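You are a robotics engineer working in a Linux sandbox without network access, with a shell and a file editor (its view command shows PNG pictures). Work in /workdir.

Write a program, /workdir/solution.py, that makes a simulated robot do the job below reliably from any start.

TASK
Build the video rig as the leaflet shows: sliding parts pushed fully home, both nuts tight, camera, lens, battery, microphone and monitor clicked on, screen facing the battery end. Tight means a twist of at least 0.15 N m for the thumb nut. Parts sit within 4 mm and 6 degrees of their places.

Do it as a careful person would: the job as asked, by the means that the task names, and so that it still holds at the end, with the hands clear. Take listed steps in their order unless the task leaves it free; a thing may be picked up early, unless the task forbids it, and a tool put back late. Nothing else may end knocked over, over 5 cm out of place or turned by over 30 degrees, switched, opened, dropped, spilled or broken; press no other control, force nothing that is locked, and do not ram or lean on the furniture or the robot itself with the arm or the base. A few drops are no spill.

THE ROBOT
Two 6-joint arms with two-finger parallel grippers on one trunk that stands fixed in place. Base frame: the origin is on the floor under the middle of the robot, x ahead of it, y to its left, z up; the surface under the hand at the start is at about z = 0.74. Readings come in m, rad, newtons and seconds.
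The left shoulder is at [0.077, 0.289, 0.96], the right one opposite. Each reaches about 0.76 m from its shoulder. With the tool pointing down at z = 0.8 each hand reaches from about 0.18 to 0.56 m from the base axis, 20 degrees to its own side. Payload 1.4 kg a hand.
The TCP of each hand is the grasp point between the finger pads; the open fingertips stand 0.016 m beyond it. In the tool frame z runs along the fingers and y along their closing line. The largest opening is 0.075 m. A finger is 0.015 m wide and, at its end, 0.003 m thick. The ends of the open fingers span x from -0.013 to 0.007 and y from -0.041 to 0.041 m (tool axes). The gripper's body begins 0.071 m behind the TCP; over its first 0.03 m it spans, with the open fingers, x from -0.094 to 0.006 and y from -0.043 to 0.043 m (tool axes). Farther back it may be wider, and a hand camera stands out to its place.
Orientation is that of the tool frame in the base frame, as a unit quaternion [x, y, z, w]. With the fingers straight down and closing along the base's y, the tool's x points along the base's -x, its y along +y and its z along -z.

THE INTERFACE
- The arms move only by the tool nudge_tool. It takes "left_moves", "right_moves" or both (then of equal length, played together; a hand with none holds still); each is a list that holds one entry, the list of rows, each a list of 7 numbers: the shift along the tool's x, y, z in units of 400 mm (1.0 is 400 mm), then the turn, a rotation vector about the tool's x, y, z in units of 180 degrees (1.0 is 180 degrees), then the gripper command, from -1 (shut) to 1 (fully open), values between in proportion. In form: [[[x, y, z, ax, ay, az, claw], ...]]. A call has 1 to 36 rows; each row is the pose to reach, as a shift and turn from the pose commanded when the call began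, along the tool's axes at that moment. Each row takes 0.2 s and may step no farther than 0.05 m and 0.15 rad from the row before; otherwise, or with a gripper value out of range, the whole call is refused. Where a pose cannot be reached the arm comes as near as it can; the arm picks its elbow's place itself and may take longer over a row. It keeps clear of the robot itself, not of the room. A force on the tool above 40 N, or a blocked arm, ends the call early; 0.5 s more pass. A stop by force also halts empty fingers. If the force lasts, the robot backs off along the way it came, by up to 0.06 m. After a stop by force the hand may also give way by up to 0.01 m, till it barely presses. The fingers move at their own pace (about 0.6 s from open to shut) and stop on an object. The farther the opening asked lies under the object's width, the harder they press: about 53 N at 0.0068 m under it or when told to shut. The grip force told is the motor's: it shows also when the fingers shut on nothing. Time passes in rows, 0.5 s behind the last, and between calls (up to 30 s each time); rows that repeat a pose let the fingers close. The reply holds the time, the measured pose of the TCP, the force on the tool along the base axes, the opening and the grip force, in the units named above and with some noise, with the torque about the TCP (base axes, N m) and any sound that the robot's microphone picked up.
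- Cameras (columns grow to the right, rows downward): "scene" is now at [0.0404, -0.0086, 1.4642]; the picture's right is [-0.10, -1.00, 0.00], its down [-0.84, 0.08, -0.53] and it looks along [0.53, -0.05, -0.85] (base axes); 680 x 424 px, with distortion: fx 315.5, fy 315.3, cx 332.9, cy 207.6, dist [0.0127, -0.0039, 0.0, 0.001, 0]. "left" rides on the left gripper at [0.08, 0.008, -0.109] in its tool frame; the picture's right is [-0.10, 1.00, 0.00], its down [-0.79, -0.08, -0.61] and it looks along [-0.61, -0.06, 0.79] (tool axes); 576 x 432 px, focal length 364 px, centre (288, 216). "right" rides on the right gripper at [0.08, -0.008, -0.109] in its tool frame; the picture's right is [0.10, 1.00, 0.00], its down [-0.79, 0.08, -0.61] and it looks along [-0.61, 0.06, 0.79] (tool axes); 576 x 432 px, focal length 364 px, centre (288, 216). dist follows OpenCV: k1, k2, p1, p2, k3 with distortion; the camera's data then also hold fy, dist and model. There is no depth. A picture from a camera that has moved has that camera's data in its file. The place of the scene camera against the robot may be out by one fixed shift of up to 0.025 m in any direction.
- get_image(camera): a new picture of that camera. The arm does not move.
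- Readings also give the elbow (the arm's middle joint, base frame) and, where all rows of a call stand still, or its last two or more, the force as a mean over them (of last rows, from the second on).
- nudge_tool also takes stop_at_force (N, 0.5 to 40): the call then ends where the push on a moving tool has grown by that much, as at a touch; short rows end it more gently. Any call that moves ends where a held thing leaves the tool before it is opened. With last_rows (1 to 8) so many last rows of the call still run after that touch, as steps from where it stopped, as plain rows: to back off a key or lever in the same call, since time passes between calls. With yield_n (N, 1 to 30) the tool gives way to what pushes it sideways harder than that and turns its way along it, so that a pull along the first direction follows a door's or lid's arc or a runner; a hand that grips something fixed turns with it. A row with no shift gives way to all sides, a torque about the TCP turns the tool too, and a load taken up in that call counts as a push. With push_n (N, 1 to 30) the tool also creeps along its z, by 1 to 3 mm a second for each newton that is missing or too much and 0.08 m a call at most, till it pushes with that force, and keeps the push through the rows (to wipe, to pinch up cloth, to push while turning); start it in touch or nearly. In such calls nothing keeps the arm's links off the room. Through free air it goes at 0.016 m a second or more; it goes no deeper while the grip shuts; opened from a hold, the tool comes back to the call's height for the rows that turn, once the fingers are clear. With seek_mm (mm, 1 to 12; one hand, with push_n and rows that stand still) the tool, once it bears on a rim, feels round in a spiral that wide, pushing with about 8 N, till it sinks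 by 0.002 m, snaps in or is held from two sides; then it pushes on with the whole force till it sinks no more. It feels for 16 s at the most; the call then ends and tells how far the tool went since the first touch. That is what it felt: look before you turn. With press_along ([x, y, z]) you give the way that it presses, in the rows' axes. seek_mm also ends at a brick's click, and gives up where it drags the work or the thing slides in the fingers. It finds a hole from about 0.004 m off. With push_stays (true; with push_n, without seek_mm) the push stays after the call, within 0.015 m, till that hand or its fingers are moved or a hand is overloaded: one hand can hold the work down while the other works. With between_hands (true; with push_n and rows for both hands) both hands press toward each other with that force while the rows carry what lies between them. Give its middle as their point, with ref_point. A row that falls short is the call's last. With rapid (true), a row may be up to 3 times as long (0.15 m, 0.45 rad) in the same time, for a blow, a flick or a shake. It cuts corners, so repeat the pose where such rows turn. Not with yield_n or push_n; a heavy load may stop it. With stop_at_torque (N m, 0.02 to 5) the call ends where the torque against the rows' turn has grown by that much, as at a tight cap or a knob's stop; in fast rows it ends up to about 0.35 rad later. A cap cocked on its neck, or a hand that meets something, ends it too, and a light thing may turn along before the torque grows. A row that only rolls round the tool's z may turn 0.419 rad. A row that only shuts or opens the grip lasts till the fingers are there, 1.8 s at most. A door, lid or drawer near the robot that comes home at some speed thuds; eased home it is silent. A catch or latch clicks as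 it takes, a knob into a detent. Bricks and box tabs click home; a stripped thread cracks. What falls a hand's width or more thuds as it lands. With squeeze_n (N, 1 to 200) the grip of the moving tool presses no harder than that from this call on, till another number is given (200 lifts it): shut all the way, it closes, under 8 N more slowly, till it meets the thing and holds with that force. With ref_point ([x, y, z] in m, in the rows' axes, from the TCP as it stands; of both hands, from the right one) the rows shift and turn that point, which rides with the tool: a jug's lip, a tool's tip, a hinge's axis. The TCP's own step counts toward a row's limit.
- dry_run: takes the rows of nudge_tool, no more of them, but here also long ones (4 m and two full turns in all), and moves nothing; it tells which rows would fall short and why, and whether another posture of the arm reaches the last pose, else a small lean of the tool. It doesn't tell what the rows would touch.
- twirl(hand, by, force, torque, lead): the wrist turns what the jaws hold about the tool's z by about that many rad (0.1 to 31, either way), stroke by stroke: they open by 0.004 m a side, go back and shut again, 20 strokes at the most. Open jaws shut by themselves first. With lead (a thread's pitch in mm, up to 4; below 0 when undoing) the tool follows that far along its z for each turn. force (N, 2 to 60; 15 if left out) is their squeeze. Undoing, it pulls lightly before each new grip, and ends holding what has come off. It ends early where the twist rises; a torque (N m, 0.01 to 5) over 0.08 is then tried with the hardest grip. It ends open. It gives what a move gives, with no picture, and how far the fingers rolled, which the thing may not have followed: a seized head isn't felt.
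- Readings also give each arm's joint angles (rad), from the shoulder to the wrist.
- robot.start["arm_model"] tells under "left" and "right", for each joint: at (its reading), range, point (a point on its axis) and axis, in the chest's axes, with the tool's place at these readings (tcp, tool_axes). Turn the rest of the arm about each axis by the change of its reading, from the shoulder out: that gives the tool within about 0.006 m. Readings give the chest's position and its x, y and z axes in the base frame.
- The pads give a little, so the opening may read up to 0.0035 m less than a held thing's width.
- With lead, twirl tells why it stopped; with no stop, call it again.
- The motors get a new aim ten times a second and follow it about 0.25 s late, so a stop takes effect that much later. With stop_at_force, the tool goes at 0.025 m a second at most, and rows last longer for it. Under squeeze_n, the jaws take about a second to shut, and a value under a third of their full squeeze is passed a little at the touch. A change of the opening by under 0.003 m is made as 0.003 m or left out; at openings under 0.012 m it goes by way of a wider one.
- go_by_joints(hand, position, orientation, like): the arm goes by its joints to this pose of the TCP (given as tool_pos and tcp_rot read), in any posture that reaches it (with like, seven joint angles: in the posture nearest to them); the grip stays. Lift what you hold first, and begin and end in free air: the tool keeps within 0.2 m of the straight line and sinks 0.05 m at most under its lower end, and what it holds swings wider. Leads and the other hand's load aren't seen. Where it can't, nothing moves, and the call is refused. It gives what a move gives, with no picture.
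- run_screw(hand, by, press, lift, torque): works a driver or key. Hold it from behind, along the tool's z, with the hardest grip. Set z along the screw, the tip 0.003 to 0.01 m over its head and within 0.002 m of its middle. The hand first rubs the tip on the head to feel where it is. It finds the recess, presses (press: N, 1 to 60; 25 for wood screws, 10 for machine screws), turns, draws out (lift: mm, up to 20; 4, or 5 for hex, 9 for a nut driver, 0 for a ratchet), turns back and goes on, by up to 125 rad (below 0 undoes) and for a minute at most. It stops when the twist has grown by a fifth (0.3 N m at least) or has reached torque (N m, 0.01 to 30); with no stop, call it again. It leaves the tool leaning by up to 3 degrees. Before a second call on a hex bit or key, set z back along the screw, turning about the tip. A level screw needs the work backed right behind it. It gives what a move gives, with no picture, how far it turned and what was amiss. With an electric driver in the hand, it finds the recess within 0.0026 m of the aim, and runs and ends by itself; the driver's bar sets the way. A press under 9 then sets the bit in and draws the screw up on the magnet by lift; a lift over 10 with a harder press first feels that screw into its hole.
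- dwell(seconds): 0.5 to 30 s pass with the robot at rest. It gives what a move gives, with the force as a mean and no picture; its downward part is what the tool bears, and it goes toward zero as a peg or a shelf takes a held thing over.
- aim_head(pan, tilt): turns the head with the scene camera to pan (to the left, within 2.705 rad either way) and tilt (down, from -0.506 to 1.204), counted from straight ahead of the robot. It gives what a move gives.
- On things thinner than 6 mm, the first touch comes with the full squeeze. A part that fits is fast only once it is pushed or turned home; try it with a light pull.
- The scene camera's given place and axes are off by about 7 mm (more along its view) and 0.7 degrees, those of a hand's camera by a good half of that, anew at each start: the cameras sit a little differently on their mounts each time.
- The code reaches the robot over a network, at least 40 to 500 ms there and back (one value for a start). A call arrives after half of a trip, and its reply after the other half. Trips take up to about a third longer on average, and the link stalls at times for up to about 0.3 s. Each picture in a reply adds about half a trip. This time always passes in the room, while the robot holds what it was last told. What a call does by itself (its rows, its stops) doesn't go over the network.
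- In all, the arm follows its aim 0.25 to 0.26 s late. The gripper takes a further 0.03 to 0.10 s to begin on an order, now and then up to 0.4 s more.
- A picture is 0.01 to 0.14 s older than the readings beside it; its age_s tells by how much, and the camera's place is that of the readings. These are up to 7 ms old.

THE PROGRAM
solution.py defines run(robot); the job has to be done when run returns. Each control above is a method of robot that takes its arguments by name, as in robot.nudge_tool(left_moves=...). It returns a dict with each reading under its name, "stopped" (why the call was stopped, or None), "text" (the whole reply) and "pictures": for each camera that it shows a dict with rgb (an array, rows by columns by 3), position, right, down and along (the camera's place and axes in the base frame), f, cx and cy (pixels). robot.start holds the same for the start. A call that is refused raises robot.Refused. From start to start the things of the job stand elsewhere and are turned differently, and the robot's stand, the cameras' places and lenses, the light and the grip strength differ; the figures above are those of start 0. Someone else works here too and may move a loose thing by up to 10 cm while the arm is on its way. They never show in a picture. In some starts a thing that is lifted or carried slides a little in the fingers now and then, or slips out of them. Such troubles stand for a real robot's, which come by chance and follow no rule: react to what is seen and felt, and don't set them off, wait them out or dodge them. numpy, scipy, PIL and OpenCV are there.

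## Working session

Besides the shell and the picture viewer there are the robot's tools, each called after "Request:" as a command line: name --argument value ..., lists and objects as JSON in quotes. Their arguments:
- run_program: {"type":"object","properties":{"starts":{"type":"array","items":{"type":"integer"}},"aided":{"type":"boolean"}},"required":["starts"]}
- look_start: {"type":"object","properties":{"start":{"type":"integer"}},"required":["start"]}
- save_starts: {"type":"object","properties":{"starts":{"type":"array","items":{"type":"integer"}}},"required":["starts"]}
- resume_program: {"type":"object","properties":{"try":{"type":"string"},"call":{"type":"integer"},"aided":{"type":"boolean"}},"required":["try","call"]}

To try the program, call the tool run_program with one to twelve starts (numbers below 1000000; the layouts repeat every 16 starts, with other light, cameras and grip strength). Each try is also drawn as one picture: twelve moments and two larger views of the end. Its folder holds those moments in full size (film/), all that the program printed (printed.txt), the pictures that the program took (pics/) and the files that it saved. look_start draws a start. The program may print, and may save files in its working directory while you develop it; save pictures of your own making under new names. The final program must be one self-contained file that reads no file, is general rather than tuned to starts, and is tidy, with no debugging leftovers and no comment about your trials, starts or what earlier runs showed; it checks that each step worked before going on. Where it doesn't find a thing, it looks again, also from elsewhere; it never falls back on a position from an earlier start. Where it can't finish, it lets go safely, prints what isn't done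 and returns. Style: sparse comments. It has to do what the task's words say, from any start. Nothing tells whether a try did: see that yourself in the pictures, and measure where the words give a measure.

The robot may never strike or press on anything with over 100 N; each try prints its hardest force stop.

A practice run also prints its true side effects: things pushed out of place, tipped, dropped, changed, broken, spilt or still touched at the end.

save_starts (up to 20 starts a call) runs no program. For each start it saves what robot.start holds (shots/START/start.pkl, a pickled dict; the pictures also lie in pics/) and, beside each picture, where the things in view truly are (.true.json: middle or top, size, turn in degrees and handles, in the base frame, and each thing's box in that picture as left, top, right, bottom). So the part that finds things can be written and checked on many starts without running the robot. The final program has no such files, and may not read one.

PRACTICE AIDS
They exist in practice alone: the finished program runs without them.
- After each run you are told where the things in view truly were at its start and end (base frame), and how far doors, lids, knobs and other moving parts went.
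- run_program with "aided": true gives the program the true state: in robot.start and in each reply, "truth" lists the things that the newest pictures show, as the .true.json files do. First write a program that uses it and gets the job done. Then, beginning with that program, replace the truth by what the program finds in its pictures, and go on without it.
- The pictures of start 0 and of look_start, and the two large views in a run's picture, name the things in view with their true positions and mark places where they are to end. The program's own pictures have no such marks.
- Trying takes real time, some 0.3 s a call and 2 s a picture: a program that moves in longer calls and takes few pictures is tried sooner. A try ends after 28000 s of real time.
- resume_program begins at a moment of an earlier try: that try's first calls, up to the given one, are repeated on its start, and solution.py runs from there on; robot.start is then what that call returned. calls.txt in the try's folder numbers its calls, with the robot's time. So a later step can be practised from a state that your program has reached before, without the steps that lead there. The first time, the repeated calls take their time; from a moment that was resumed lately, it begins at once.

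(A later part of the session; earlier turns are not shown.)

```bash
cd /workdir/dev; cat vision.py hand.py space.py
```

```text
import functools
import numpy as np
import cv2
from kin import *
from shapes import *
from models import *

TABLE = 0.74


class Model:
    """Axis-aligned boxes and cylinders, with points sampled along their edges."""

    def __init__(self, solids, spacing=0.0015):
        self.solids = solids
        self.lo, self.hi = (np.array([s['span'][k] for s in solids]) for k in (0, 1))
        self.axis = np.array([s['axis'] for s in solids])
        self.paint = np.array([PAINT.index(s['colour']) for s in solids])
        self.round = np.array([s['round'] for s in solids])
        self.flat = np.array([s['flat'] for s in solids])
        self.centre = (self.lo.min(0) + self.hi.max(0)) / 2
        self.size = self.hi.max(0) - self.lo.min(0)
        self.radius = np.linalg.norm(self.size) / 2
        edges = [e + (k,) for k, s in enumerate(solids) for e in self._edges(s, spacing)]
        self.p, self.t, self.n1, self.n2 = (
            np.vstack([np.broadcast_to(e[i], e[0].shape) for e in edges]) for i in range(4))
        self.solid = np.concatenate([np.full(len(e[0]), e[4]) for e in edges])
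        self.group = np.concatenate([np.full(len(e[0]), g) for g, e in enumerate(edges)])
        self.spacing = spacing
        self.skin = np.vstack([self._skin(s) for s in solids if not s['flat']])

    @staticmethod
    def _skin(s):
        h = np.diff(s['span'], axis=0)[0] / 2
        u = np.stack(np.meshgrid(*[np.linspace(-1, 1, int(k / 0.006) + 3) for k in h]), -1).reshape(-1, 3)
        u = u[np.abs(u).max(1) > 0.999]
        if s['axis'] >= 0:
            ring = np.arange(3) != s['axis']
            u[:, ring] /= np.maximum(np.linalg.norm(u[:, ring], axis=1, keepdims=True), 1)
        return s['span'].mean(0) + u * h

    def distance(self, p):
        k = self.flat == 0
        c, half, axis = p[:, None] - (self.lo + self.hi)[k] / 2, (self.hi - self.lo)[k] / 2, self.axis[k]
        d = np.abs(c) - half
        for i in np.flatnonzero(axis >= 0):
            d[:, i, axis[i] - 1] = np.hypot(c[:, i, axis[i] - 1], c[:, i, axis[i] - 2]) - half[i, axis[i] - 1]
            d[:, i, axis[i] - 2] = -1
        return (np.sqrt(np.sum(np.maximum(d, 0) ** 2, 2)) + np.minimum(d.max(2), 0)).min(1)

    @staticmethod
    def _edges(s, spacing):
        c, h, E = s['span'].mean(0), np.diff(s['span'], axis=0)[0] / 2, np.eye(3)
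        face = np.sign(s['flat']) * E[abs(s['flat']) - 1]
        out = []
        if s['axis'] < 0:
            for a in range(3):
                n = max(int(2 * (h[a] - s['round']) / spacing) - 1, 1)
                along = ((np.arange(n) + 1) / (n + 1) * 2 - 1)[:, None] * (h[a] - s['round']) * E[a]
                for n1 in (E[a - 1], -E[a - 1]):
                    for n2 in (E[a - 2], -E[a - 2]):
                        if not s['flat']:
                            out.append((c + h * (n1 + n2) + along, E[a], n1, n2))
                        elif (n1 + n2) @ face > 0.5:
                            out.append((c + h * (n1 + n2) + along, E[a], face, face))
        else:
            a = s['axis']
            n = max(int(2 * PI * h[a - 1] / spacing / 4), 3)
            for end in [face] if s['flat'] else [E[a], -E[a]]:
                for quarter in range(4):
                    phi = (quarter + (np.arange(n) + 0.5) / n)[:, None] * PI / 2
                    out_n = np.cos(phi) * E[a - 2] + np.sin(phi) * E[a - 1]
                    out.append((c + h * (end + out_n), np.cross(E[a], out_n), end, end if s['flat'] else out_n))
        return out

    def outline(self, eye):
        """Edge points that face the eye: sharp places, rounded places, tangents, solids, groups, softness."""
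        v = eye - self.p
        f1, f2 = np.sum(v * self.n1, 1), np.sum(v * self.n2, 1)
        n = np.where(((f1 > 0) & (f2 > 0))[:, None], self.n1 + self.n2,
                     np.abs(f2)[:, None] * self.n1 + np.abs(f1)[:, None] * self.n2)
        n /= np.linalg.norm(n, axis=1, keepdims=True) + 1e-12
        r = self.round[self.solid]
        keep = (f1 > 0) | (f2 > 0)
        parts = [[a[keep] for a in (self.p, self.p + r[:, None] * (n - self.n1 - self.n2), self.t, self.solid,
                                    self.group, r * ((f1 > 0) & (f2 > 0)))]]
        for k in np.flatnonzero((self.axis >= 0) & (self.flat == 0)):
            a, c, h = self.axis[k], (self.lo[k] + self.hi[k]) / 2, (self.hi[k] - self.lo[k]) / 2
            e = np.eye(3)[a]
            d = (eye - c) * (1 - e)
            cos = h[a - 1] / max(np.linalg.norm(d), 1e-9)
            if cos < 0.95:
                m = max(int(2 * (h[a] - self.round[k]) / self.spacing) - 1, 1)
                along = ((np.arange(m) + 1) / (m + 1) * 2 - 1)[:, None] * (h[a] - self.round[k]) * e
                for sign in (1, -1):
                    p = c + along + h[a - 1] * (cos * unit(d) + sign * np.sqrt(1 - cos ** 2) * np.cross(e, unit(d)))
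                    parts.append([p, p, np.tile(e, (m, 1)), np.full(m, k),
                                  np.full(m, self.group[-1] + 2 * k + 1 + (sign > 0)), np.zeros(m)])
        return [np.concatenate(a) for a in zip(*parts)]

    def cast(self, o, D):
        """First hit of rays from o: distance, solid and surface normal."""
        Dn = np.where(np.abs(D) < 1e-9, 1e-9, D)
        t1, t2 = (self.lo - o)[None] / Dn[:, None], (self.hi - o)[None] / Dn[:, None]
        near, far = np.minimum(t1, t2), np.maximum(t1, t2)
        for k in np.flatnonzero(self.axis >= 0):
            i, j = self.axis[k] - 1, self.axis[k] - 2
            c = o - (self.lo[k] + self.hi[k]) / 2
            a, b = Dn[:, i] ** 2 + Dn[:, j] ** 2, Dn[:, i] * c[i] + Dn[:, j] * c[j]
            disc = b * b - a * (c[i] ** 2 + c[j] ** 2 - (self.hi[k, i] - self.lo[k, i]) ** 2 / 4)
            root = np.sqrt(np.maximum(disc, 0))
            near[:, k, i] = near[:, k, j] = np.where(disc > 0, (-b - root) / a, np.inf)
            far[:, k, i] = far[:, k, j] = (root - b) / a
        enter = np.maximum(np.maximum(near[..., 0], near[..., 1]), near[..., 2])
        leave = np.minimum(np.minimum(far[..., 0], far[..., 1]), far[..., 2])
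        enter[(enter > leave) | (enter < 0)] = np.inf
        k, rows = enter.argmin(1), np.arange(len(D))
        t, face = enter[rows, k], near[rows, k].argmax(1)
        face = np.where(self.flat[k] != 0, np.abs(self.flat[k]) - 1, face)
        normal = -np.eye(3)[face] * np.sign(Dn)
        curved = (self.axis[k] >= 0) & (face != self.axis[k]) & np.isfinite(t)
        kc = k[curved]
        radial = (o + D[curved] * t[curved, None] - (self.lo[kc] + self.hi[kc]) / 2) * (1 - np.eye(3)[self.axis[kc]])
        normal[curved] = radial / np.linalg.norm(radial, axis=1, keepdims=True)
        return t, k, normal


MODELS = {name: Model(solids) for name, solids in SHAPES.items()}


class View:
    """One picture of a hand camera. Poses are those of models in the camera's frame."""

    def __init__(self, picture, blocked=None):
        self.rgb = np.ascontiguousarray(picture['rgb']).astype(np.float32)
        self.f, self.c = picture['f'], np.array([picture['cx'] - 0.5, picture['cy'] - 0.5])
        self.h, self.w = self.rgb.shape[:2]
        self.blocked = np.full((self.h, self.w), np.inf, np.float32) if blocked is None else blocked
        self.up = np.array([picture[k][2] for k in ('right', 'down', 'along')])
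        self.soft = cv2.GaussianBlur(self.rgb, (0, 0), 0.7)
        px = cv2.resize(self.soft, None, fx=0.25, fy=0.25, interpolation=cv2.INTER_AREA).reshape(-1, 3)
        rg, bg = px[:, 0] / (px[:, 1] + 1), px[:, 2] / (px[:, 1] + 1)
        green = px[(rg > 0.55) & (rg < 0.97) & (bg > 0.55) & (bg < 0.97) & (rg + bg < 1.76) & (px[:, 1] > 90)]
        self.gain = np.median(green, 0) / RGB[0] if len(green) > 150 else np.ones(3)

    def project(self, p):
        return p[..., :2] / p[..., 2:] * self.f + self.c

    def directions(self, P, tangent):
        """Pixels of these edge points, their tangents and normals in the picture, and their foreshortening."""
        uv = self.project(P)
        T = self.project(P + 1e-3 * tangent) - uv
        length = np.linalg.norm(T, axis=1) + 1e-9
        T /= length[:, None]
        return uv, T, T[:, ::-1] * [1, -1], length * P[:, 2] / self.f * 1e3

    def rays(self, uv):
        return np.column_stack([(uv - self.c) / self.f, np.ones(len(uv))])

    def sample(self, image, uv):
        uv = uv.astype(np.float32)
        if uv.ndim == 2:
            return self.sample(image, uv[:, None])[:, 0]
        return cv2.remap(image, uv[..., 0], uv[..., 1], cv2.INTER_LINEAR, borderMode=cv2.BORDER_REPLICATE)

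    def inside(self, uv, margin=2):
        return np.all((uv > margin) & (uv < np.array([self.w, self.h]) - 1 - margin), axis=-1)

    def block_depth(self, uv):
        ij = np.clip(np.rint(uv).astype(int), 0, [self.w - 1, self.h - 1])
        return self.blocked[ij[..., 1], ij[..., 0]]

    def cast(self, uv, bodies):
        """Depth, body, solid, normal, paint and expected colour at these pixels."""
        depth, body, solid, normal, paint = cast_rays(self.rays(uv), bodies)
        normal[body < 0] = self.up
        colour = RGB[paint] * self.gain * np.clip(0.55 + 0.45 * normal @ self.up, 0.4, 1)[:, None]
        return depth, body, solid, normal, paint, colour

    def classes(self):
        c = np.log(self.soft / self.gain + 8)
        light, r, b = c[..., 1], c[..., 0] - c[..., 1], c[..., 2] - c[..., 1]
        neutral = (np.abs(r + 0.1) < 0.26) & (np.abs(b + 0.12) < 0.2)
        rules = {'unseen': self.blocked < 1, 'red': r > 0.72, 'orange': (r > 0.23) & (b < -0.25),
                 'yellow': (b < -0.65) & (light > 4.6), 'blue': b > 0.26, 'screen': (b > 0.02) & (r < -0.12),
                 'table': (np.hypot(r + 0.2, b + 0.21) < 0.09) & (light > 4.5),
                 'wood': (r > 0) & (b < -0.2) & (light > 4.2),
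                 'dark': neutral & (light < 5.05), 'light': neutral}
        red, table = (cv2.dilate(rules[k].astype(np.uint8), np.ones((5, 5), np.uint8)) > 0 for k in ('red', 'table'))
        classes = np.select(list(rules.values()), [CLASSES.index(k) for k in rules], CLASSES.index('other'))
        classes[red & table & ~rules['red'] & ~rules['unseen']] = 0
        return classes

    def class_at(self, uv):
        ij = np.clip(np.rint(uv).astype(int), 0, [self.w - 1, self.h - 1])
        return np.where(self.inside(uv, -0.5), self.classes[ij[..., 1], ij[..., 0]], len(CLASSES) - 1)


def cast_rays(D, bodies):
    depth, body, solid = np.full(len(D), np.inf), np.full(len(D), -1), np.full(len(D), -1)
    normal, paint, norm2 = np.zeros((len(D), 3)), np.zeros(len(D), int), np.sum(D * D, 1)
    for b, (model, M) in enumerate(bodies):
        c = apply(M, model.centre)
        near = np.flatnonzero(c @ c - np.maximum(D @ c, 0) ** 2 / norm2 < model.radius ** 2)
        if len(near):
            t, k, n = model.cast(-M[:3, :3].T @ M[:3, 3], D[near] @ M[:3, :3])
            hit = t < depth[near]
            i = near[hit]
            depth[i], body[i], solid[i], paint[i] = t[hit], b, k[hit], model.paint[k[hit]]
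            normal[i] = n[hit] @ M[:3, :3].T
    return depth, body, solid, normal, paint


class Profiles:
    """Points of a model, with the picture's edges found along their normals."""

    def measure(self, view, M, p, t, group, reach, colour, vague, soft):
        self.view, self.reach, self.n, self.p, self.group = view, reach, len(p), p, group
        if self.n < 8:
            return
        P = apply(M, p)
        self.uv, T, self.N, _ = view.directions(P, t @ M[:3, :3].T)
        self.px_per_m = view.f / P[:, 2]
        self.blur = soft * self.px_per_m
        d = np.arange(-reach - 2, reach + 2.01, 0.5)
        line = self.uv[:, None] + d[None, :, None] * self.N[:, None]
        strip = sum(view.sample(view.soft, line + s * T[:, None]) for s in (-1.5, 0, 1.5)) / 3
        grad = strip[:, 4:] - strip[:, :-4]
        level = (strip[:, 4:] + strip[:, :-4]).mean(2) / 2
        change = colour[1] - colour[0]
        size = np.linalg.norm(change, axis=1)
        sure = (size > 0.55 * np.linalg.norm(colour, axis=2).min(0) + 12) & ~vague
        along = np.einsum('ndc,nc->nd', grad, change / (size[:, None] + 1e-9))
        g = np.where(sure[:, None], np.maximum(along, -0.15 * along), np.linalg.norm(grad, axis=2))
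        g[~view.inside(line[:, 2:-2], 1) | (view.block_depth(line[:, 2:-2]) < P[:, 2:] + 0.004)] = 0
        half = np.where(sure[:, None], np.maximum(0.13 * size[:, None], 4), 0) + 2.5 + 0.05 * level
        mid = g[:, 1:-1]
        peak = (mid > g[:, :-2]) & (mid >= g[:, 2:]) & (g[:, :-2] > 0) & (g[:, 2:] > 0)
        bend = np.minimum(g[:, :-2] - 2 * mid + g[:, 2:], -1e-6)
        place = d[3:-3] + 0.25 * np.clip((g[:, :-2] - g[:, 2:]) / bend, -1, 1)
        worth = np.where(peak, mid ** 2 / (mid ** 2 + half[:, 1:-1] ** 2), 0)
        best = np.argsort(-(worth * (1 + 0.001 * mid)), axis=1)[:, :4 + reach // 3]
        self.place, self.worth = np.take_along_axis(place, best, 1), np.take_along_axis(worth, best, 1)

    def offsets(self, M):
        """Shift of each point along its normal at pose M, and its derivative by a twist in the model's frame."""
        P = apply(M, self.p)
        v = self.view
        g = np.column_stack([self.N, -np.sum(self.N * P[:, :2], 1) / P[:, 2]]) * (v.f / P[:, 2:]) @ M[:3, :3]
        return np.sum((v.project(P) - self.uv) * self.N, 1), np.hstack([g, np.cross(self.p, g)])

    def match(self, M, sigma):
        """Residuals, weights and derivatives for the likeliest picture edge at each point."""
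        d, J = self.offsets(M)
        r = self.place - d[:, None]
        w = self.worth * np.exp(-0.5 * r ** 2 / (sigma ** 2 + (0.4 * self.blur[:, None]) ** 2))
        k, rows = w.argmax(1), np.arange(self.n)
        r, w = r[rows, k], w[rows, k]
        count = np.bincount(self.group, w)[self.group]
        bias = 0.15 ** 2 + (0.00012 * self.px_per_m) ** 2 + (0.35 * self.blur) ** 2
        return r, w / (0.3 + count * bias), J, w

    def table(self, sigma):
        grid = np.arange(-self.reach, self.reach + 0.01, 0.5)
        return (self.worth[:, None] * np.exp(-0.5 * (grid[None, :, None] - self.place[:, None]) ** 2 / sigma ** 2)).max(2)


class Edges(Profiles):
    """The edges of a model that show at pose M among the other bodies."""

    def __init__(self, view, model, M, others=(), reach=8, most=700):
        sharp, p, t, solid, group, soft = model.outline(-M[:3, :3].T @ M[:3, 3])
        P = apply(M, p)
        i = np.flatnonzero(P[:, 2] > 0.03)
        i = i[view.inside(view.project(P[i]), 3)]
        i = i[view.block_depth(view.project(P[i])) > P[i, 2] + 0.004]
        i = thin(i, 2 * most)
        S = apply(M, sharp[i])
        at, _, N, length = view.directions(S, t[i] @ M[:3, :3].T)
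        depth, body, hit, normal, paint, colour = (
            a.reshape((2, len(i)) + a.shape[1:])
            for a in view.cast(np.vstack([at - 0.6 * N, at + 0.6 * N]), [(model, M), *others]))
        own = (body == 0) & (hit == solid[i]) & (np.abs(depth - S[:, 2]) < 0.006)
        level = np.abs(np.minimum(depth[0], 9) - np.minimum(depth[1], 9)) < 0.003
        same = (paint[0] == paint[1]) & (np.sum(normal[0] * normal[1], 1) > 0.9) & level
        hidden = (depth < S[:, 2] - np.where(body > 0, 0.001, 0.006)).any(0)
        ok = thin(np.flatnonzero(own.any(0) & ~hidden & ~same & (length > 0.25)), most)
        i, self.solid = i[ok], solid[i[ok]]
        vague = np.isin(paint[:, ok], [PAINT.index('steel'), PAINT.index('open')]).any(0)
        self.measure(view, M, p[i], t[i], group[i], reach, colour[:, ok], vague, soft[i])


def thin(items, most):
    return items if len(items) <= most else items[np.linspace(0, len(items) - 1, most).astype(int)]


def moved(M, twist):
    return M @ pose(rexp(twist[3:]), twist[:3])


def twist_between(A, B):
    D = inv(A) @ B
    return np.r_[D[:3, 3], rlog(D[:3, :3])]


def adjoint(M):
    """Takes twists from M's own frame to the frame it is given in."""
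    R, A = M[:3, :3], np.zeros((6, 6))
    A[:3, :3] = A[3:, 3:] = R
    A[:3, 3:] = np.cross(M[:3, 3], R.T).T
    return A


def spread(shift, turn):
    return np.diag(np.r_[np.ones(3) * shift, np.ones(3) * turn] ** 2)


RNG = np.random.default_rng(0)


def search(view, model, M, cov, others):
    """Annealed random search over poses near M for the best edge match."""
    probe = Edges(view, model, M, others, 2, 100)
    if probe.n < 8:
        return M
    J = probe.offsets(M)[1]
    reach = int(np.clip(2.5 * np.sqrt(np.einsum('ni,ij,nj->n', J, cov, J).mean()) + 3, 5, 36))
    e = Edges(view, model, M, others, reach, 260)
    if e.n < 8:
        return M
    J = e.offsets(M)[1]
    L = np.linalg.cholesky(cov + 1e-14 * np.eye(6))
    A = (J @ L).astype(np.float32)
    val, vec = np.linalg.eigh(A.T @ A / e.n)
    A, L, gain = A @ vec, L @ vec, np.sqrt(np.maximum(val, 1e-6))
    z = RNG.normal(size=(1500, 6)) * np.minimum(1, gain / 3)
    z[0] = 0
    base = np.arange(e.n) * (4 * reach + 1)
    for sigma in (max(reach / 7, 2), 2.5, 1.8, 1.3, 1.0):
        table = e.table(sigma)
        table -= 0.5 * table.mean(1, keepdims=True)
        table[:, [0, -1]] = 0
        table = table.ravel()
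        for _ in range(2):
            idx = np.clip((z.astype(np.float32) @ A.T * 2 + 2 * reach + 0.5).astype(np.int32), 0, 4 * reach)
            score = table[idx + base].mean(1) - 0.004 * np.sum(z * z, 1)
            top = z[np.argsort(-score)[:40]]
            z = np.vstack([top, top[RNG.integers(0, 40, 500) // RNG.integers(1, 4, 500)]
                           + RNG.normal(size=(500, 6)) * np.minimum(0.5, 0.5 * sigma / gain)])
    return moved(M, L @ z[0])


class Fit:
    """The pose of a model in a view, from a guess M with covariance cov (twists in the model's frame)."""

    def __init__(self, view, model, M, cov, others=(), wide=True):
        guess, prior = M, np.linalg.inv(cov + 1e-14 * np.eye(6))
        self.info, self.score, self.n = np.zeros((6, 6)), 0.0, 0
        if wide:
            M = search(view, model, M, cov, others)
        for sigmas in ((2.5, 2, 1.5, 1.2), (1.2, 1, 0.8, 0.8)):
            e = Edges(view, model, M, others, 5)
            if e.n < 8:
                break
            for sigma in sigmas:
                r, w, J, good = e.match(M, sigma)
                self.info = J.T @ (w[:, None] * J)
                M = moved(M, np.linalg.solve(self.info + prior, J.T @ (w * r) - prior @ twist_between(guess, M)))
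            self.score, self.n, self.edges = good.mean(), e.n, e
            self.pull = J.T @ (w * e.match(M, 0.8)[0])
        self.M, self.cov = M, np.linalg.inv(self.info + prior)
import numpy as np
import cv2
from scipy.spatial import ConvexHull
from vision import *

# Outline of the left hand's shut fingers in mm: x, y, z and the way each corner moves as they open.
CORNERS = np.array([
    (7.58, 2.27, 8.28, 1), (7.67, 6.39, -15.29, 1), (7.84, 22.05, -53.17, 1), (-1.53, -0.13, 16.55, 1),
    (-16.22, -0.26, 1.15, 1), (-42.79, 1.46, -28.58, 1), (7.53, -2.14, 8.26, -1), (7.68, -6.22, -15.25, -1),
    (8.29, -22.96, -56.73, -1), (-1.54, 0.07, 16.56, -1), (-16.21, 0.11, 1.15, -1), (-48.52, -2.1, -34.7, -1),
    (8.1, -30, -65.93, 1), (8.26, -2, -65.95, 1), (8.92, -3.98, -64.58, -1), (8.91, -20.98, -64.65, -1)])
LINES = np.array([(1, 0), (2, 1), (6, 7), (7, 8), (14, 15), (3, 4), (4, 5), (10, 9), (11, 10), (12, 13)])
FINGER_TIP = [(7.7, 0, 12), (7.7, 2, 12), (-1.5, 0, 16.5), (-1.5, 2, 16.5),
              (7.7, 0, -15.3), (7.7, 6.4, -15.3), (-31, 0.5, -15.3), (-31, 6, -15.3)]
FINGER_ROOT = FINGER_TIP[4:] + [(8.3, 23, -55), (8.5, 23.5, -66), (8.5, 2, -66), (-60, 23, -55), (-80, 2, -66),
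                                (-80, 23, -66)]


def corners(x, y, z):
    return [(a, b, c) for a in x for b in y for c in z]


def hand_blocks(side, width):
    """Convex pieces of the hand that its own camera sees, in the tool frame."""
    half = width * 500
    pieces = [(np.array(p) + (0, half, 0)) * (1, s, 1) for p in (FINGER_TIP, FINGER_ROOT) for s in (1, -1)]
    pieces += [corners((-20, 8.5), (half - 35, half + 24), (-80, -65.5)), corners((-90, 0), pm(48), (-100, -76))]
    return [np.array(p) * (1, SIDE[side], 1) / 1000 for p in pieces]


def hand_depth(picture, side, width, mount):
    """Depth of the hand's own parts at each pixel."""
    h, w = picture['rgb'].shape[:2]
    f, c = picture['f'], np.array([picture['cx'] - 0.5, picture['cy'] - 0.5])
    depth = np.full((h, w), np.inf, np.float32)
    for piece in hand_blocks(side, width):
        P = apply(inv(mount), piece)
        mask = np.zeros((h, w), np.uint8)
        cv2.fillConvexPoly(mask, cv2.convexHull(np.rint(P[:, :2] / P[:, 2:] * f + c).astype(np.int32)), 1)
        v, u = np.nonzero(mask)
        planes = np.unique(ConvexHull(P).equations.round(7), axis=0)
        planes = planes[planes[:, 3] > 0]
        slope = np.column_stack([(u - c[0]) / f, (v - c[1]) / f, np.ones(len(u))]) @ planes[:, :3].T
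        t = np.minimum((planes[:, 3] / np.maximum(-slope, 1e-3)).max(1), P[:, 2].max())
        depth[v, u] = np.minimum(depth[v, u], t)
    return cv2.erode(np.minimum(depth, 9), np.ones((7, 7), np.uint8))


def finger_edges(view, side, width, M, reach):
    Q = (CORNERS[:, :3] / 1000 + np.outer(CORNERS[:, 3] * width / 2, Y)) * (1, SIDE[side], 1)
    group = np.repeat(np.arange(10 if width > 0.03 else 5), 22)
    a, b = Q[LINES[group, 0]], Q[LINES[group, 1]]
    p = a + (b - a) * np.resize(np.linspace(0.08, 0.92, 22), len(group))[:, None]
    t = (b - a) / np.linalg.norm(b - a, axis=1, keepdims=True) * SIDE[side]
    colour = np.array([np.tile(c, (len(p), 1)) for c in (RGB[0] * view.gain, (60., 60, 60))])
    e = Profiles()
    e.measure(view, M, p, t, group, reach, colour, group % 5 == 4, np.zeros(len(p)))
    return e


def find_mount(side, shots, nominal):
    """The camera's true pose in the tool frame, from pictures of the fingers at known openings."""
    M = guess = inv(nominal)
    for step in (0.0007, 0.00025):
        grid = np.stack(np.meshgrid(*[np.arange(-20, 21) * step] * 3), -1).reshape(-1, 3).astype(np.float32)
        score = 0
        for view, width in shots:
            e = finger_edges(view, side, width, M, 44)
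            idx = np.clip((grid @ e.offsets(M)[1][:, :3].T.astype(np.float32) * 2 + 88.5).astype(np.int16), 0, 176)
            score = score + e.table(2.5)[np.arange(e.n), idx].sum(1)
        M = moved(M, np.r_[grid[score.argmax()], 0, 0, 0])
    prior = adjoint(M).T @ np.linalg.inv(spread(0.005, 0.003)) @ adjoint(M)
    for sigma in (3, 2, 1.5, 1, 1, 1):
        H, b = prior.copy(), -prior @ twist_between(guess, M)
        for view, width in shots:
            r, w, J, _ = finger_edges(view, side, width, M, 8).match(M, sigma)
            H, b = H + J.T @ (w[:, None] * J), b + J.T @ (w * r)
        M = moved(M, np.linalg.solve(H, b))
    return inv(M)
import functools
from hand import *

# Sections of a finger in mm: z, back edge, front edge, thickness.
FINGER = np.array([(16, -3, 0, 3), (8, -10.5, 7.7, 3.3), (0, -18, 7.7, 4), (-15, -31, 7.7, 6.5), (-34, -50, 8, 14),
                   (-48, -94, 8, 20), (-66, -94, 8.5, 24)])


@functools.cache
def hand_shape(side, opening):
    """Balls (x, y, z, radius) over the hand's surface, for an opening in mm."""
    balls = []
    for z in (16, 12, 8, 3, -3, -9, -15, -24, -34, -41, -48, -57, -66):
        back, front, thick = (np.interp(-z, -FINGER[:, 0], FINGER[:, k]) for k in (1, 2, 3))
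        for x in np.linspace(back, front, int((front - back) / (5 if z > -20 else 14)) + 2):
            balls += [(x, s * (opening / 2 + t), z, 0) for s in (1, -1) for t in (0, thick)]
    balls += [(x, y, -80, 13) for x in np.linspace(-81, -5, 5) for y in np.linspace(-36, 36, 5)]
    balls += [(-44, 0, z, 33) for z in (-110, -135, -160, -185)] + [(x, 0, -122, 14) for x in (0, 20, 40, 60)]
    balls += [(x, 6 * SIDE[side] + y, z, 14) for x, z in ((78, -131), (96, -115), (92, -135), (82, -114))
              for y in (-12, 12)]
    return np.array(balls) / 1000


def link_balls(side, q):
    p = chain(side, q)[1]
    t = np.linspace(0, 1, 7)[:, None]
    return np.column_stack([np.vstack([p[2] + t * (p[3] - p[2]), p[3] + t[3::3] * (p[4] - p[3])]), np.full(9, 0.042)])


def placed(M, balls):
    return np.column_stack([apply(M, balls[:, :3]), balls[:, 3]])


def skin_balls(model, M):
    return np.column_stack([apply(M, model.skin), np.zeros(len(model.skin))])


def stand_distance(balls):
    """To the robot's own slab, shoulders and pole, with the margin that it keeps from them."""
    x, y, z, r = balls.T
    slab = np.linalg.norm(np.maximum([x - 0.149, np.abs(y) - 0.46, np.abs(z - 0.824) - 0.017], 0), axis=0) - 0.009
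    shoulders = np.maximum(np.hypot(x - 0.06, np.abs(y) - 0.3) - np.where(z > 0.92, 0.057, 0.037), z - 1.01)
    return (np.minimum(np.minimum(slab, shoulders), np.maximum(x - 0.09, np.abs(y) - 0.08)) - r).min()


def leaflet_distance(balls, foot):
    x, y, z = ((balls[:, :3] - foot[:3, 3]) @ foot[:3, :3]).T
    return (np.maximum(np.maximum(0.4 * z - 0.92 * x, np.abs(y) - 0.23), z - 0.3) - balls[:, 3]).min()


def table_distance(balls):
    return (balls[:, 2] - balls[:, 3]).min() - TABLE


def body_distance(balls, bodies, enough=0.03):
    for model, M in bodies:
        p = (balls[:, :3] - M[:3, 3]) @ M[:3, :3]
        near = (np.abs(p - model.centre) - model.size / 2).max(1) - balls[:, 3] < enough
        if near.any():
            enough = min(enough, (model.distance(p[near]) - balls[near, 3]).min())
    return enough
```

```bash
cd /workdir/dev; cat arm.py world.py motion.py
```

```text
from space import *

STIFFNESS = np.array([80., 80, 80, 40, 10, 10])
FRICTION = np.array([4, 12, 8, 8, 7, 7]) / 1000
SHAKE = np.array([12, 22, -20, 20, 18, 18]) / 1000
FULL = 0.075
# An arm differs from its readings by six joint offsets, three shares of the droop and a shift as a whole.
USUAL_ERRORS = np.array([0, -8, 0, 0, 0, 0, 1, 0, 0, 0, 0, 0]) / 1000
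ERROR_SPREAD = np.array([6, 9, 7, 50, 35, 40, 0.6, 0.8, 1, 15, 10, 8]) / 1000


class Trouble(Exception):
    pass


class Missing(Trouble):
    """A thing is not where it was thought to be."""

    def __init__(self, thing):
        super().__init__(f'the {thing.name} is not where it was')
        self.thing = thing


def picture_pose(picture):
    axes = np.array([picture[k] for k in ('right', 'down', 'along')]).T
    return pose(Rot.from_matrix(axes).as_matrix(), picture['position'])


def droop(q):
    """Rough gravity moments at the shoulder, elbow and wrist."""
    wrist = 1.6 * np.sin(q[..., 1] + q[..., 2] + q[..., 3])
    elbow = wrist + 4.8 * np.sin(q[..., 1] + q[..., 2] - FORE_BEND)
    return np.stack([elbow + 7.6 * np.sin(q[..., 1]), elbow, wrist], -1)


class Arm:
    """One arm. Poses and joint angles are the true ones, as far as the calibration knows them."""

    def __init__(self, robot, side):
        self.robot, self.side = robot, side
        self.errors = USUAL_ERRORS
        self.bias, self.opening, self.load, self.held, self.blocks = np.zeros(6), FULL, None, None, {}
        self.note(robot.start)
        self.aim, self.goal, self.in_step, self.parked = fk(side, self.read), self.tool, False, False
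        picture = robot.start['pictures'][side]
        self.mount = inv(self.aim) @ picture_pose(picture)
        J = self.sensitivity(self.read, self.aim[:3, 3])[:3] / [[0.002], [0.005], [0.002]]
        # Whatever the joints' errors, the fingertips read within some millimetres of their true place.
        self.tip_firmness = J.T @ J

    def note(self, reply):
        s, self.reply = self.side, reply
        q = np.delete(reply[s + '_joint angles'], 2)
        J = jacobian(s, q)[:3]
        self.read = q + J.T @ np.linalg.solve(J @ J.T + 0.02 * np.eye(3), reply[s + '_tool_pos'] - fk(s, q)[:3, 3])
        self.width, self.force = reply[s + '_gripper_width'], np.array(reply[s + '_wrist_force'])

    def error_at(self, q):
        e = np.broadcast_to(self.errors[:6], q.shape).copy()
        e[..., 1:4] += self.errors[6:9] * droop(q)
        return e

    def sensitivity(self, read, point):
        """How a point of the tool shifts and turns with the errors."""
        J = jacobian(self.side, read + self.error_at(read), point - self.errors[9:])
        return np.hstack([J, J[:, 1:4] * droop(read), np.eye(6)[:, :3]])

    def at(self, q):
        return shift(*self.errors[9:]) @ fk(self.side, q)

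    @property
    def q(self):
        return self.read + self.error_at(self.read)

    @property
    def tool(self):
        return self.at(self.q)

    M = tool

    def solve(self, M):
        """True joint angles for tool poses, and how much slack they leave."""
        q = ik_all(self.side, shift(*-self.errors[9:]) @ np.asarray(M))
        return q, np.minimum(slack(q - self.error_at(q)), slack(q) + 0.05)

    def send(self, poses, **options):
        rows = []
        for M in poses:
            twist = twist_between(self.aim, M)
            rows.append([*(twist[:3] / 0.4).tolist(), *(twist[3:] / PI).tolist(), float(2 * self.opening / FULL - 1)])
        self.note(self.robot.nudge_tool(**{self.side + '_moves': [rows]}, **options))
        self.aim = poses[-1]
        if 'ound' in self.reply['text'] or 'click' in self.reply['text']: dbg('TEXT', [l for l in self.reply['text'].split('\n') if 'ound' in l or 'click' in l])
        if self.reply['stopped'] or 'push_n' in options:
            self.lose_step()
        return self.reply['stopped']

    def lose_step(self):
        self.aim, self.goal, self.last, self.in_step = fk(self.side, self.read), self.tool, self.q, False

    def get_in_step(self):
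        """Makes the robot's commanded pose known again. Needs free air."""
        if not self.in_step:
            self.aim = fk(self.side, np.clip(self.read, Q_MIN + 0.01, Q_MAX - 0.01))
            self.note(self.robot.go_by_joints(hand=self.side, position=self.aim[:3, 3].tolist(),
                                              orientation=Rot.from_matrix(self.aim[:3, :3]).as_quat().tolist()))
            self.in_step = True

    def yield_to(self, q, force, point):
        """Joint offsets with which the soft arm exerts this force at this point of the tool."""
        return jacobian(self.side, q, apply(fk(self.side, q), point))[:3].T @ force / STIFFNESS

    def play(self, qs, **options):
        """Commands these joint angles, a row each, with the load's weight made up for."""
        poses, self.last = [self.aim], qs[-1]
        for q in qs:
            aim = q - self.error_at(q) + self.bias
            if self.load:
                weight, centre = self.load
                aim = aim + self.yield_to(q, weight * Z, centre)
            poses += line(poses[-1], fk(self.side, np.clip(aim, Q_MIN + 0.002, Q_MAX - 0.002)), 0.048, 0.145)
        poses = poses[1:]
        while poses:
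            n = next((i for i, M in enumerate(poses) if i == 36 or gap(self.aim, M)[1] > 2.7), len(poses))
            if self.send(poses[:n], **options):
                if 'stop_at_force' in options:
                    return True
                raise Trouble(f'the {self.side} arm stopped: {self.reply["stopped"]}')
            poses = poses[n:]
        return False

    def path_to(self, M, step):
        q, room = self.solve([self.goal] + line(self.goal, M, step, 4 * step + 0.02))
        if room[1:].min() < -0.02:
            raise Trouble(f'the {self.side} arm cannot reach')
        q[0] = np.where(np.isnan(q[0]), q[1], q[0])
        return q[1:] + FRICTION * np.tanh(np.diff(q, axis=0) / 0.002), q[-1]

    def shaken(self, q):
        """Rows that shake the joints' friction out around q."""
        return [q + SHAKE * (-0.72) ** i for i in range(7)] + [q]

    def slide(self, M, step=0.015, shake=False, **options):
        qs, q = self.path_to(M, step)
        self.goal = M
        return self.play([*qs, *(self.shaken(q) if shake else [])], **options)

    def settle(self, M, within=0.0015, tries=3, point=np.zeros(3)):
        """Goes straight to M and corrects until the point of the tool reads within so much of its place."""
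        self.slide(M, shake=True)
        q = self.solve(M)[0]
        for _ in range(tries):
            if np.linalg.norm(apply(self.tool, point) - apply(M, point)) < within:
                break
            self.bias = np.clip(self.bias + 0.6 * (q - self.q), -0.04, 0.04)
            self.play(self.shaken(q))

    def lean(self, M, force, point, rows=4, wiggle=0.0):
        """Aims at M and adds a force at a point of the tool, with the joints' friction shaken if so asked."""
        q, room = self.solve(M)
        if room < -0.05:
            raise Trouble(f'the {self.side} arm cannot reach')
        start, end = self.last, q + self.yield_to(q, force, point)
        self.goal = M
        self.play([start + (end - start) * min(1, (i + 1) / rows) + wiggle * SHAKE * (-1) ** i * (i <= rows)
                   for i in range(rows + 2 * (wiggle > 0))])

    def grip(self, opening, **options):
        self.opening = float(np.clip(opening, 0, FULL))
        self.send([self.aim], **options)

    def picture(self):
        return self.robot.get_image(camera=self.side)['pictures'][self.side]

    def view(self):
        return HandView(self, self.picture(), self.read, self.width)


class HandView(View):
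    """A view whose pose follows the arm's calibration."""

    def __init__(self, arm, picture, read, width):
        key = round(width / 0.002)
        if key not in arm.blocks:
            arm.blocks[key] = hand_depth(picture, arm.side, key * 0.002, arm.mount)
        super().__init__(picture, arm.blocks[key])
        self.arm, self.read, self.errors = arm, read, None
        self.up = self.pose[2, :3]

    @property
    def pose(self):
        if self.errors is not self.arm.errors:
            self.errors = self.arm.errors
            self.known = self.arm.at(self.read + self.arm.error_at(self.read)) @ self.arm.mount
            self.up = self.known[2, :3]
        return self.known
from arm import *
from detect import *

PLAIN = ('base', 'full rod rest', 'full filter rest', 'plate', 'focus', 'battery', 'mic')
KINDS = PLAIN + ('camera', 'full lens rest', 'matte', 'monitor', 'nut', 'nut')
# Turns about a part's middle that leave it looking much the same.
TWINS = {'camera': [rz(PI)], 'battery': [rx(PI), rx(QUARTER), rx(-QUARTER)], 'matte': [rz(PI)], 'lens': [rz(PI)]}


def yaw_of(M):
    return np.arctan2(M[1, 0] - M[0, 1], M[0, 0] + M[1, 1])


def turned(model, M, R):
    return M @ pose(R, model.centre - R @ model.centre)


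def doubt(view, model, M, slide, spin, shift=0.0025, turn=0.012):
    """Covariance of a pose in a view: the camera's own, and the thing's sliding and spinning on the table."""
    A, up = adjoint(inv(M)), M[:3, :3].T @ view.up
    spinning = np.r_[np.cross(model.centre, up), up]
    cov = A @ spread(shift, turn) @ A.T + spin ** 2 * np.outer(spinning, spinning)
    cov[:3, :3] += slide ** 2 * (np.eye(3) - np.outer(up, up))
    return cov


class Match(Fit):
    """A fit, with how much of the thing shows and how well edges and colours agree."""

    def __init__(self, view, model, M, cov, others=(), wide=True):
        super().__init__(view, model, M, cov, others, wide)
        self.view = view
        self.shown, self.colours, surroundings = agreement(view, model, self.M, others)
        self.quality = self.score * self.colours * (0.5 + 0.5 * surroundings)

    @property
    def place(self):
        return self.view.pose @ self.M


class Spot:
    """Where a thing lies on the table, with its sightings there."""

    def __init__(self, M, stance):
        P = M @ inv(stance)
        self.P, self.stance, self.sightings = on_table(P[0, 3], P[1, 3], yaw_of(P)), stance, []

    @property
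    def M(self):
        return self.P @ self.stance

    def add(self, match):
        view, A = match.view, adjoint(inv(match.M))
        K = np.linalg.inv(np.eye(6) + match.info @ A @ spread(0.0015, 0.008) @ A.T)
        self.sightings.append((view.arm, view.read, view.arm.mount @ match.M, K @ match.info, K @ match.pull))


def adjust(arms, spots, rounds=2, tolerance=3.0):
    """Fits the arms' joint errors and the spots to all sightings."""
    spots = [s for s in spots if s.sightings]
    firmness = np.r_[np.tile(1 / ERROR_SPREAD ** 2, 2), np.tile([400, 400, 10], len(spots))]
    for _ in range(rounds):
        H, g = np.diag(firmness), np.zeros(len(firmness))
        for arm, k in zip(arms, (slice(0, 12), slice(12, 24))):
            g[k] = H[k, k] @ (USUAL_ERRORS - arm.errors) - arm.tip_firmness @ arm.errors
            H[k, k] += arm.tip_firmness
        for i, spot in enumerate(spots):
            B = adjoint(inv(spot.stance))[:, [0, 1, 5]]
            for arm, read, seen, W, pull in spot.sightings:
                M = arm.at(read + arm.error_at(read)) @ seen
                J = arm.sensitivity(read, M[:3, 3])
                A, off = np.hstack([-(M[:3, :3].T @ J.reshape(2, 3, 12)).reshape(6, 12), B]), twist_between(M, spot.M)
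                k = np.r_[12 * arms.index(arm) + np.arange(12), 24 + 3 * i + np.arange(3)]
                weight = 1 / (1 + off @ W @ off / tolerance ** 2)
                H[np.ix_(k, k)] += weight * A.T @ W @ A
                g[k] += weight * A.T @ (pull - W @ off)
        step = np.linalg.solve(H, g)
        for arm, change in zip(arms, step[:24].reshape(2, 12)):
            arm.errors = arm.errors + change
        for spot, (x, y, yaw) in zip(spots, step[24:].reshape(-1, 3)):
            spot.P = spot.P @ pose(rz(yaw), (x, y, 0))


class Thing:
    """A part or a rest. It rides on a carrier: a spot, a hand or the base."""

    def __init__(self, name):
        self.name, self.model, self.carrier, self.offset, self.failed = name, MODELS[name], None, np.eye(4), []

    def ride(self, carrier, offset=np.eye(4)):
        self.carrier, self.offset = carrier, offset

    @property
    def M(self):
        return self.carrier.M @ self.offset

    @property
    def centre(self):
        return apply(self.M, self.model.centre)

    @property
    def lying(self):
        return isinstance(self.carrier, Spot)

    @property
    def portable(self):
        return self.lying and self.name not in ('base', 'rod', 'filter', *CRADLED)


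@functools.lru_cache(400)
def candidates(view, name, fallen=False):
    model, found = MODELS[name], []
    for _, k, P in rough_poses(view, name, range(len(STANCES[name] if fallen else USUAL[name]))):
        M = inv(view.pose) @ P @ STANCES[name][k]
        found.append(Match(view, model, M, doubt(view, model, M, 0.003, 0.14, 0.006, 0.035)))
        found[-1].stance = STANCES[name][k]
    return [m for m in found if m.shown > 0.4 and m.quality > 0.2]


class World:
    """What is known of the things and of the arms' errors."""

    def __init__(self, robot):
        self.robot, self.arms = robot, [Arm(robot, side) for side in SIDE]
        self.things, self.spots, self.table, self.leaflet = [], [], np.zeros((1, 3)), on_table(0.55, 0.05, 0)

    def all(self, name):
        return [t for t in self.things if t.name == name]

    def bodies(self, *without, view=None):
        frame = inv(view.pose) if view else np.eye(4)
        return [(t.model, frame @ t.M) for t in self.things if t not in without and t.carrier]

    def lay(self, thing, M, stance=None):
        if stance is None:
            stance = max(STANCES[thing.name], key=lambda S: M[2, :3] @ S[2, :3] - abs(M[2, 3] - TABLE - S[2, 3]))
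        self.spots.append(Spot(M, stance))
        thing.ride(self.spots[-1])

    def match(self, view, thing, slide=0.002, spin=0.03, M=None):
        M = inv(view.pose) @ (thing.M if M is None else M)
        return Match(view, thing.model, M, doubt(view, thing.model, M, slide, spin), self.bodies(thing, view=view))

    def matches(self, views, thing, M=None):
        centre = apply(thing.M if M is None else M, thing.model.centre)
        found = []
        for view in views:
            c = apply(inv(view.pose), centre)
            if 0.03 < c[2] < 0.7 and view.inside(view.project(c), -0.5 * thing.model.radius * view.f / c[2]):
                found.append(self.match(view, thing, 0.003, 0.05, M))
        return [m for m in found if m.shown > 0.25]

    def best_twin(self, thing, matches, lead=0.0):
        """The turn of a thing that its colours speak for, if not the one assumed."""
        votes = [(sum(preference(m.view, thing.model, m.M, turned(thing.model, m.M, R), self.bodies(thing, view=m.view))
                      for m in matches), R) for R in TWINS.get(thing.name, [])]
        vote, R = max(votes, key=lambda v: v[0], default=(0, None))
        return R if vote > lead else None

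    def find(self, thing, views, fallen=False):
        """Looks for a thing anywhere in these views, and lays it where it is found."""
        model, guesses, best, most = thing.model, [], None, 0.08
        for m in sorted((m for v in views for m in candidates(v, thing.name, fallen)), key=lambda m: -m.quality):
            spot = Spot(m.place, m.stance)
            free = body_distance(skin_balls(model, spot.M), self.bodies(thing)) > -0.004 and body_distance(
                np.r_[apply(spot.M, model.centre), 0][None], self.bodies(thing)) > 0.008
            near = [gap(spot.P, g.P) for g in guesses if g.stance is spot.stance]
            if free and len(guesses) < 6 and not any(d < 0.02 and (a < 0.3 or thing.name == 'nut') for d, a in near):
                guesses.append(spot)
        for spot in guesses:
            matches = self.matches(views, thing, spot.M)
            support = sum(m.shown * (m.quality - 0.28) for m in matches)
            if support > most:
                best, most = (spot, matches), support
        if not best:
            return False
        spot, matches = best
        R = self.best_twin(thing, matches)
        self.lay(thing, spot.M if R is None else turned(model, spot.M, R))
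        for m in matches if R is None else self.matches(views, thing):
            if m.quality > 0.3:
                thing.carrier.add(m)
        adjust(self.arms, self.spots)
        return True

    def calibrate(self, views):
        """A first fit of the arms' errors, on the things that are hard to mistake."""
        spots = []
        for name in PLAIN:
            found = [max(c, key=lambda m: m.quality) for c in (candidates(v, name) for v in views) if c]
            if found:
                best = max(found, key=lambda m: m.quality)
                spots.append(Spot(best.place, best.stance))
                for m in found:
                    d, a = gap(m.place, best.place)
                    if m.quality > 0.35 and d < 0.12 and a < 0.5:
                        spots[-1].add(m)
        for tolerance in (20, 8, 3):
            adjust(self.arms, spots, 3, tolerance)
        self.spots += spots
        return spots

    def map_table(self, views):
        """The outline of as much of the table as has been seen, and the foot of the leaflet."""
        x, y = np.meshgrid(np.arange(0.1, 1.0, 0.01), np.arange(-0.8, 0.8, 0.01))
        points, votes = np.stack([x, y, 0 * x + TABLE], -1), 0
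        for view in views:
            P = apply(inv(view.pose), points)
            seen = np.where(P[..., 2] > 0.05, view.class_at(view.project(P)), len(CLASSES) - 1)
            votes = votes + np.eye(len(CLASSES))[seen] / np.sum(P * P, -1, keepdims=True)
        green, light = (votes[..., CLASSES.index(k)] / (votes[..., :-1].sum(-1) + 1) for k in ('table', 'light'))
        mask = cv2.morphologyEx((green > 0.23).astype(np.uint8), cv2.MORPH_OPEN, np.ones((4, 4), np.uint8))
        _, labels, stats, _ = cv2.connectedComponentsWithStats(mask)
        if len(stats) > 1:
            self.table = ConvexHull(points[labels == 1 + stats[1:, cv2.CC_STAT_AREA].argmax(), :2]).equations
        u, v = np.meshgrid(np.arange(-30, 31), np.arange(-30, 31))
        most = 0.8
        for yaw in np.radians(np.arange(-20, 21, 2)):
            behind, aside = u * np.cos(yaw) + v * np.sin(yaw), np.abs(v * np.cos(yaw) - u * np.sin(yaw))
            inside = (behind > 0) & (behind < 8) & (aside < 22)
            around = (np.abs(behind) < 4) & (aside < 26) & ~inside
            score = cv2.filter2D(light - green, -1, inside / inside.sum()) + cv2.filter2D(green, -1, around / around.sum())
            if score.max() > most:
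                most, self.leaflet = score.max(), on_table(x.flat[score.argmax()], y.flat[score.argmax()], yaw)

    def margin(self, points):
        """How far points of the table are from its edges and from the leaflet."""
        p = (points - self.leaflet[:2, 3]) @ self.leaflet[:2, :2]
        return np.minimum(-(points @ self.table[:, :2].T + self.table[:, 2]).max(-1),
                          np.maximum(-p[..., 0], np.abs(p[..., 1]) - 0.23))

    def take_stock(self, views):
        """Finds the things that are still unknown, and parts the rests from what lies on them."""
        for thing in [t for t in self.things if not t.carrier]:
            if self.find(thing, views) and thing.name.startswith('full '):
                rest = Thing(thing.name[5:])
                self.lay(rest, thing.M)
                self.things[self.things.index(thing)] = rest
                for name, place in CRADLED[rest.name]:
                    self.things.append(Thing(name))
                    self.lay(self.things[-1], thing.M @ shift(*np.array(place) / 1000), STANCES[name][-1])
        return all(t.carrier for t in self.things)
import itertools
from world import *

SURVEY = np.array([(0.35, -0.14, 2.03, 1.3, 1.21, 0.48), (0.72, 0.67, 0.83, 1.43, 1.98, -1.57),
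                   (0.12, -0.06, 1.78, 1.27, 2.0, -1.41), (0.1, 0.58, 0.89, 1.38, 1.6, -1.7),
                   (-0.64, 0.37, 1.39, 1.28, 1.58, -1.69), (-0.89, 0.37, 1.39, 1.28, 1.58, -1.69),
                   (-0.35, 0.58, 0.89, 1.38, 1.54, 1.7), (-0.11, 0.37, 1.39, 1.28, 1.56, 1.69)])
PARK = np.array([-0.9, -0.1, 1.7, 1.4, PI / 2, 0])
RAISE = np.array([0, -1, 0.2, 0.3, 0, 0])


def bezier(points, t):
    points = np.repeat(np.array(points)[:, None], len(t), 1)
    while len(points) > 1:
        points = points[:-1] + t[:, None] * np.diff(points, axis=0)
    return points[0]


def paced(arm, points):
    """Joint angles along a curve, a row apart, easing in and out."""
    qs = bezier(points, np.linspace(0, 1, 25))
    tips = np.array([arm.at(q)[:3, 3] for q in qs])
    rows = np.maximum(np.linalg.norm(np.diff(tips, axis=0), axis=1) / 0.03, np.abs(np.diff(qs, axis=0)).max(1) / 0.1)
    rows = np.r_[0, np.cumsum(rows + 1e-9)]
    t = np.linspace(0, 1, int(rows[-1]) + 3)[1:]
    t -= 0.6 * np.sin(2 * PI * t) / (2 * PI)
    return bezier(points, np.interp(t * rows[-1], rows, np.linspace(0, 1, 25)))


class Mover(World):
    """Moves the arms through free air, and looks around."""

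    def clearance(self, arm, q, bodies, opening=None, load=None, table=True):
        """How far the arm and its load, given as balls in the tool frame, stay from everything."""
        M = arm.at(q)
        balls = hand_shape(arm.side, round(1000 * (opening or (arm.width if arm.held else max(arm.width, arm.opening)))))
        balls = np.vstack([placed(M, balls), placed(shift(*arm.errors[9:]), link_balls(arm.side, q))] +
                          ([] if load is None else [placed(M, load)]))
        return min(table_distance(balls) if table else 1, stand_distance(balls), leaflet_distance(balls, self.leaflet),
                   body_distance(balls, bodies))

    def route(self, arm, start, end):
        bodies = self.bodies(arm.held)
        load = skin_balls(arm.held.model, arm.held.offset)[::2] if arm.held else None
        ends = [(arm.at(q)[:3, 3], self.clearance(arm, q, bodies, load=load)) for q in (start, end)]
        lifts = sorted(itertools.product((0, 0.12, 0.25, 0.45, 0.7), repeat=2), key=lambda h: sum(h) + max(h))
        best, most = None, -0.012
        for k in range(150):
            vias = np.array([start, end]) + np.outer(lifts[k % 25], RAISE)
            vias += RNG.normal(size=(2, 6)) * 0.06 * (k // 25)
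            vias = np.clip(vias, Q_MIN + 0.1, np.maximum(Q_MAX - 0.1, [start, end]))
            qs, worst = paced(arm, [start, vias[0], vias[0], vias[1], vias[1], end]), 0
            for q in RNG.permutation(qs):
                tip = arm.at(q)[:3, 3]
                wanted = min(0.025, *(room - 0.003 + 0.15 * np.linalg.norm(tip - p) for p, room in ends))
                worst = min(worst, self.clearance(arm, q, bodies, load=load) - wanted)
                if worst <= most:
                    break
            if worst == 0:
                return qs
            if worst > most:
                best, most = qs, worst
        if best is None:
            raise Trouble(f'no free way for the {arm.side} arm')
        return best

    def move(self, arm, q, shake=False):
        arm.get_in_step()
        arm.bias = np.zeros(6)
        arm.play([*self.route(arm, arm.q, q), *(arm.shaken(q) if shake else [])])
        arm.goal, arm.parked = arm.at(q), False

    def park(self, arm):
        if not arm.parked:
            self.move(arm, PARK + arm.error_at(PARK))
            arm.parked = True

    def travel(self, arm, M, shake=False):
        q, room = arm.solve(M)
        if room < -0.02:
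            raise Trouble(f'the {arm.side} arm cannot reach')
        self.park(self.arms[1 - self.arms.index(arm)])
        self.move(arm, q, shake)

    def sweep(self, arm, poses):
        """Pictures from high above the table, with the readings that belong to them."""
        self.park(self.arms[1 - self.arms.index(arm)])
        shots = []
        for q in poses:
            self.move(arm, q + arm.error_at(q))
            shots.append((arm.picture(), arm.read, arm.width))
            arm.opening = 0
        return shots

    def survey(self):
        views = []
        for arm in self.arms:
            shots = self.sweep(arm, SURVEY)
            first = [(self.robot.start['pictures'][arm.side], None, self.robot.start[arm.side + '_gripper_width'])]
            arm.mount = find_mount(arm.side, [(View(p), width) for p, _, width in first + shots[:2]], arm.mount)
            views += [HandView(arm, *shot) for shot in shots]
        rough = self.calibrate(views)
        self.things = [Thing(name) for name in KINDS]
        found = self.take_stock(views)
        self.spots = [spot for spot in self.spots if spot not in rough]
        adjust(self.arms, self.spots)
        for _ in range(2):
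            if not found:
                for arm in self.arms:
                    more = SURVEY + RNG.uniform(-1, 1, SURVEY.shape) * [0.2, 0.05, 0.05, 0.1, 0.2, 0.25]
                    views += [HandView(arm, *shot) for shot in self.sweep(arm, more)]
                found = self.take_stock(views)
        self.map_table(views)
        candidates.cache_clear()
        if not found:
            raise Trouble('not found: ' + ', '.join(t.name for t in self.things if not t.carrier))
```

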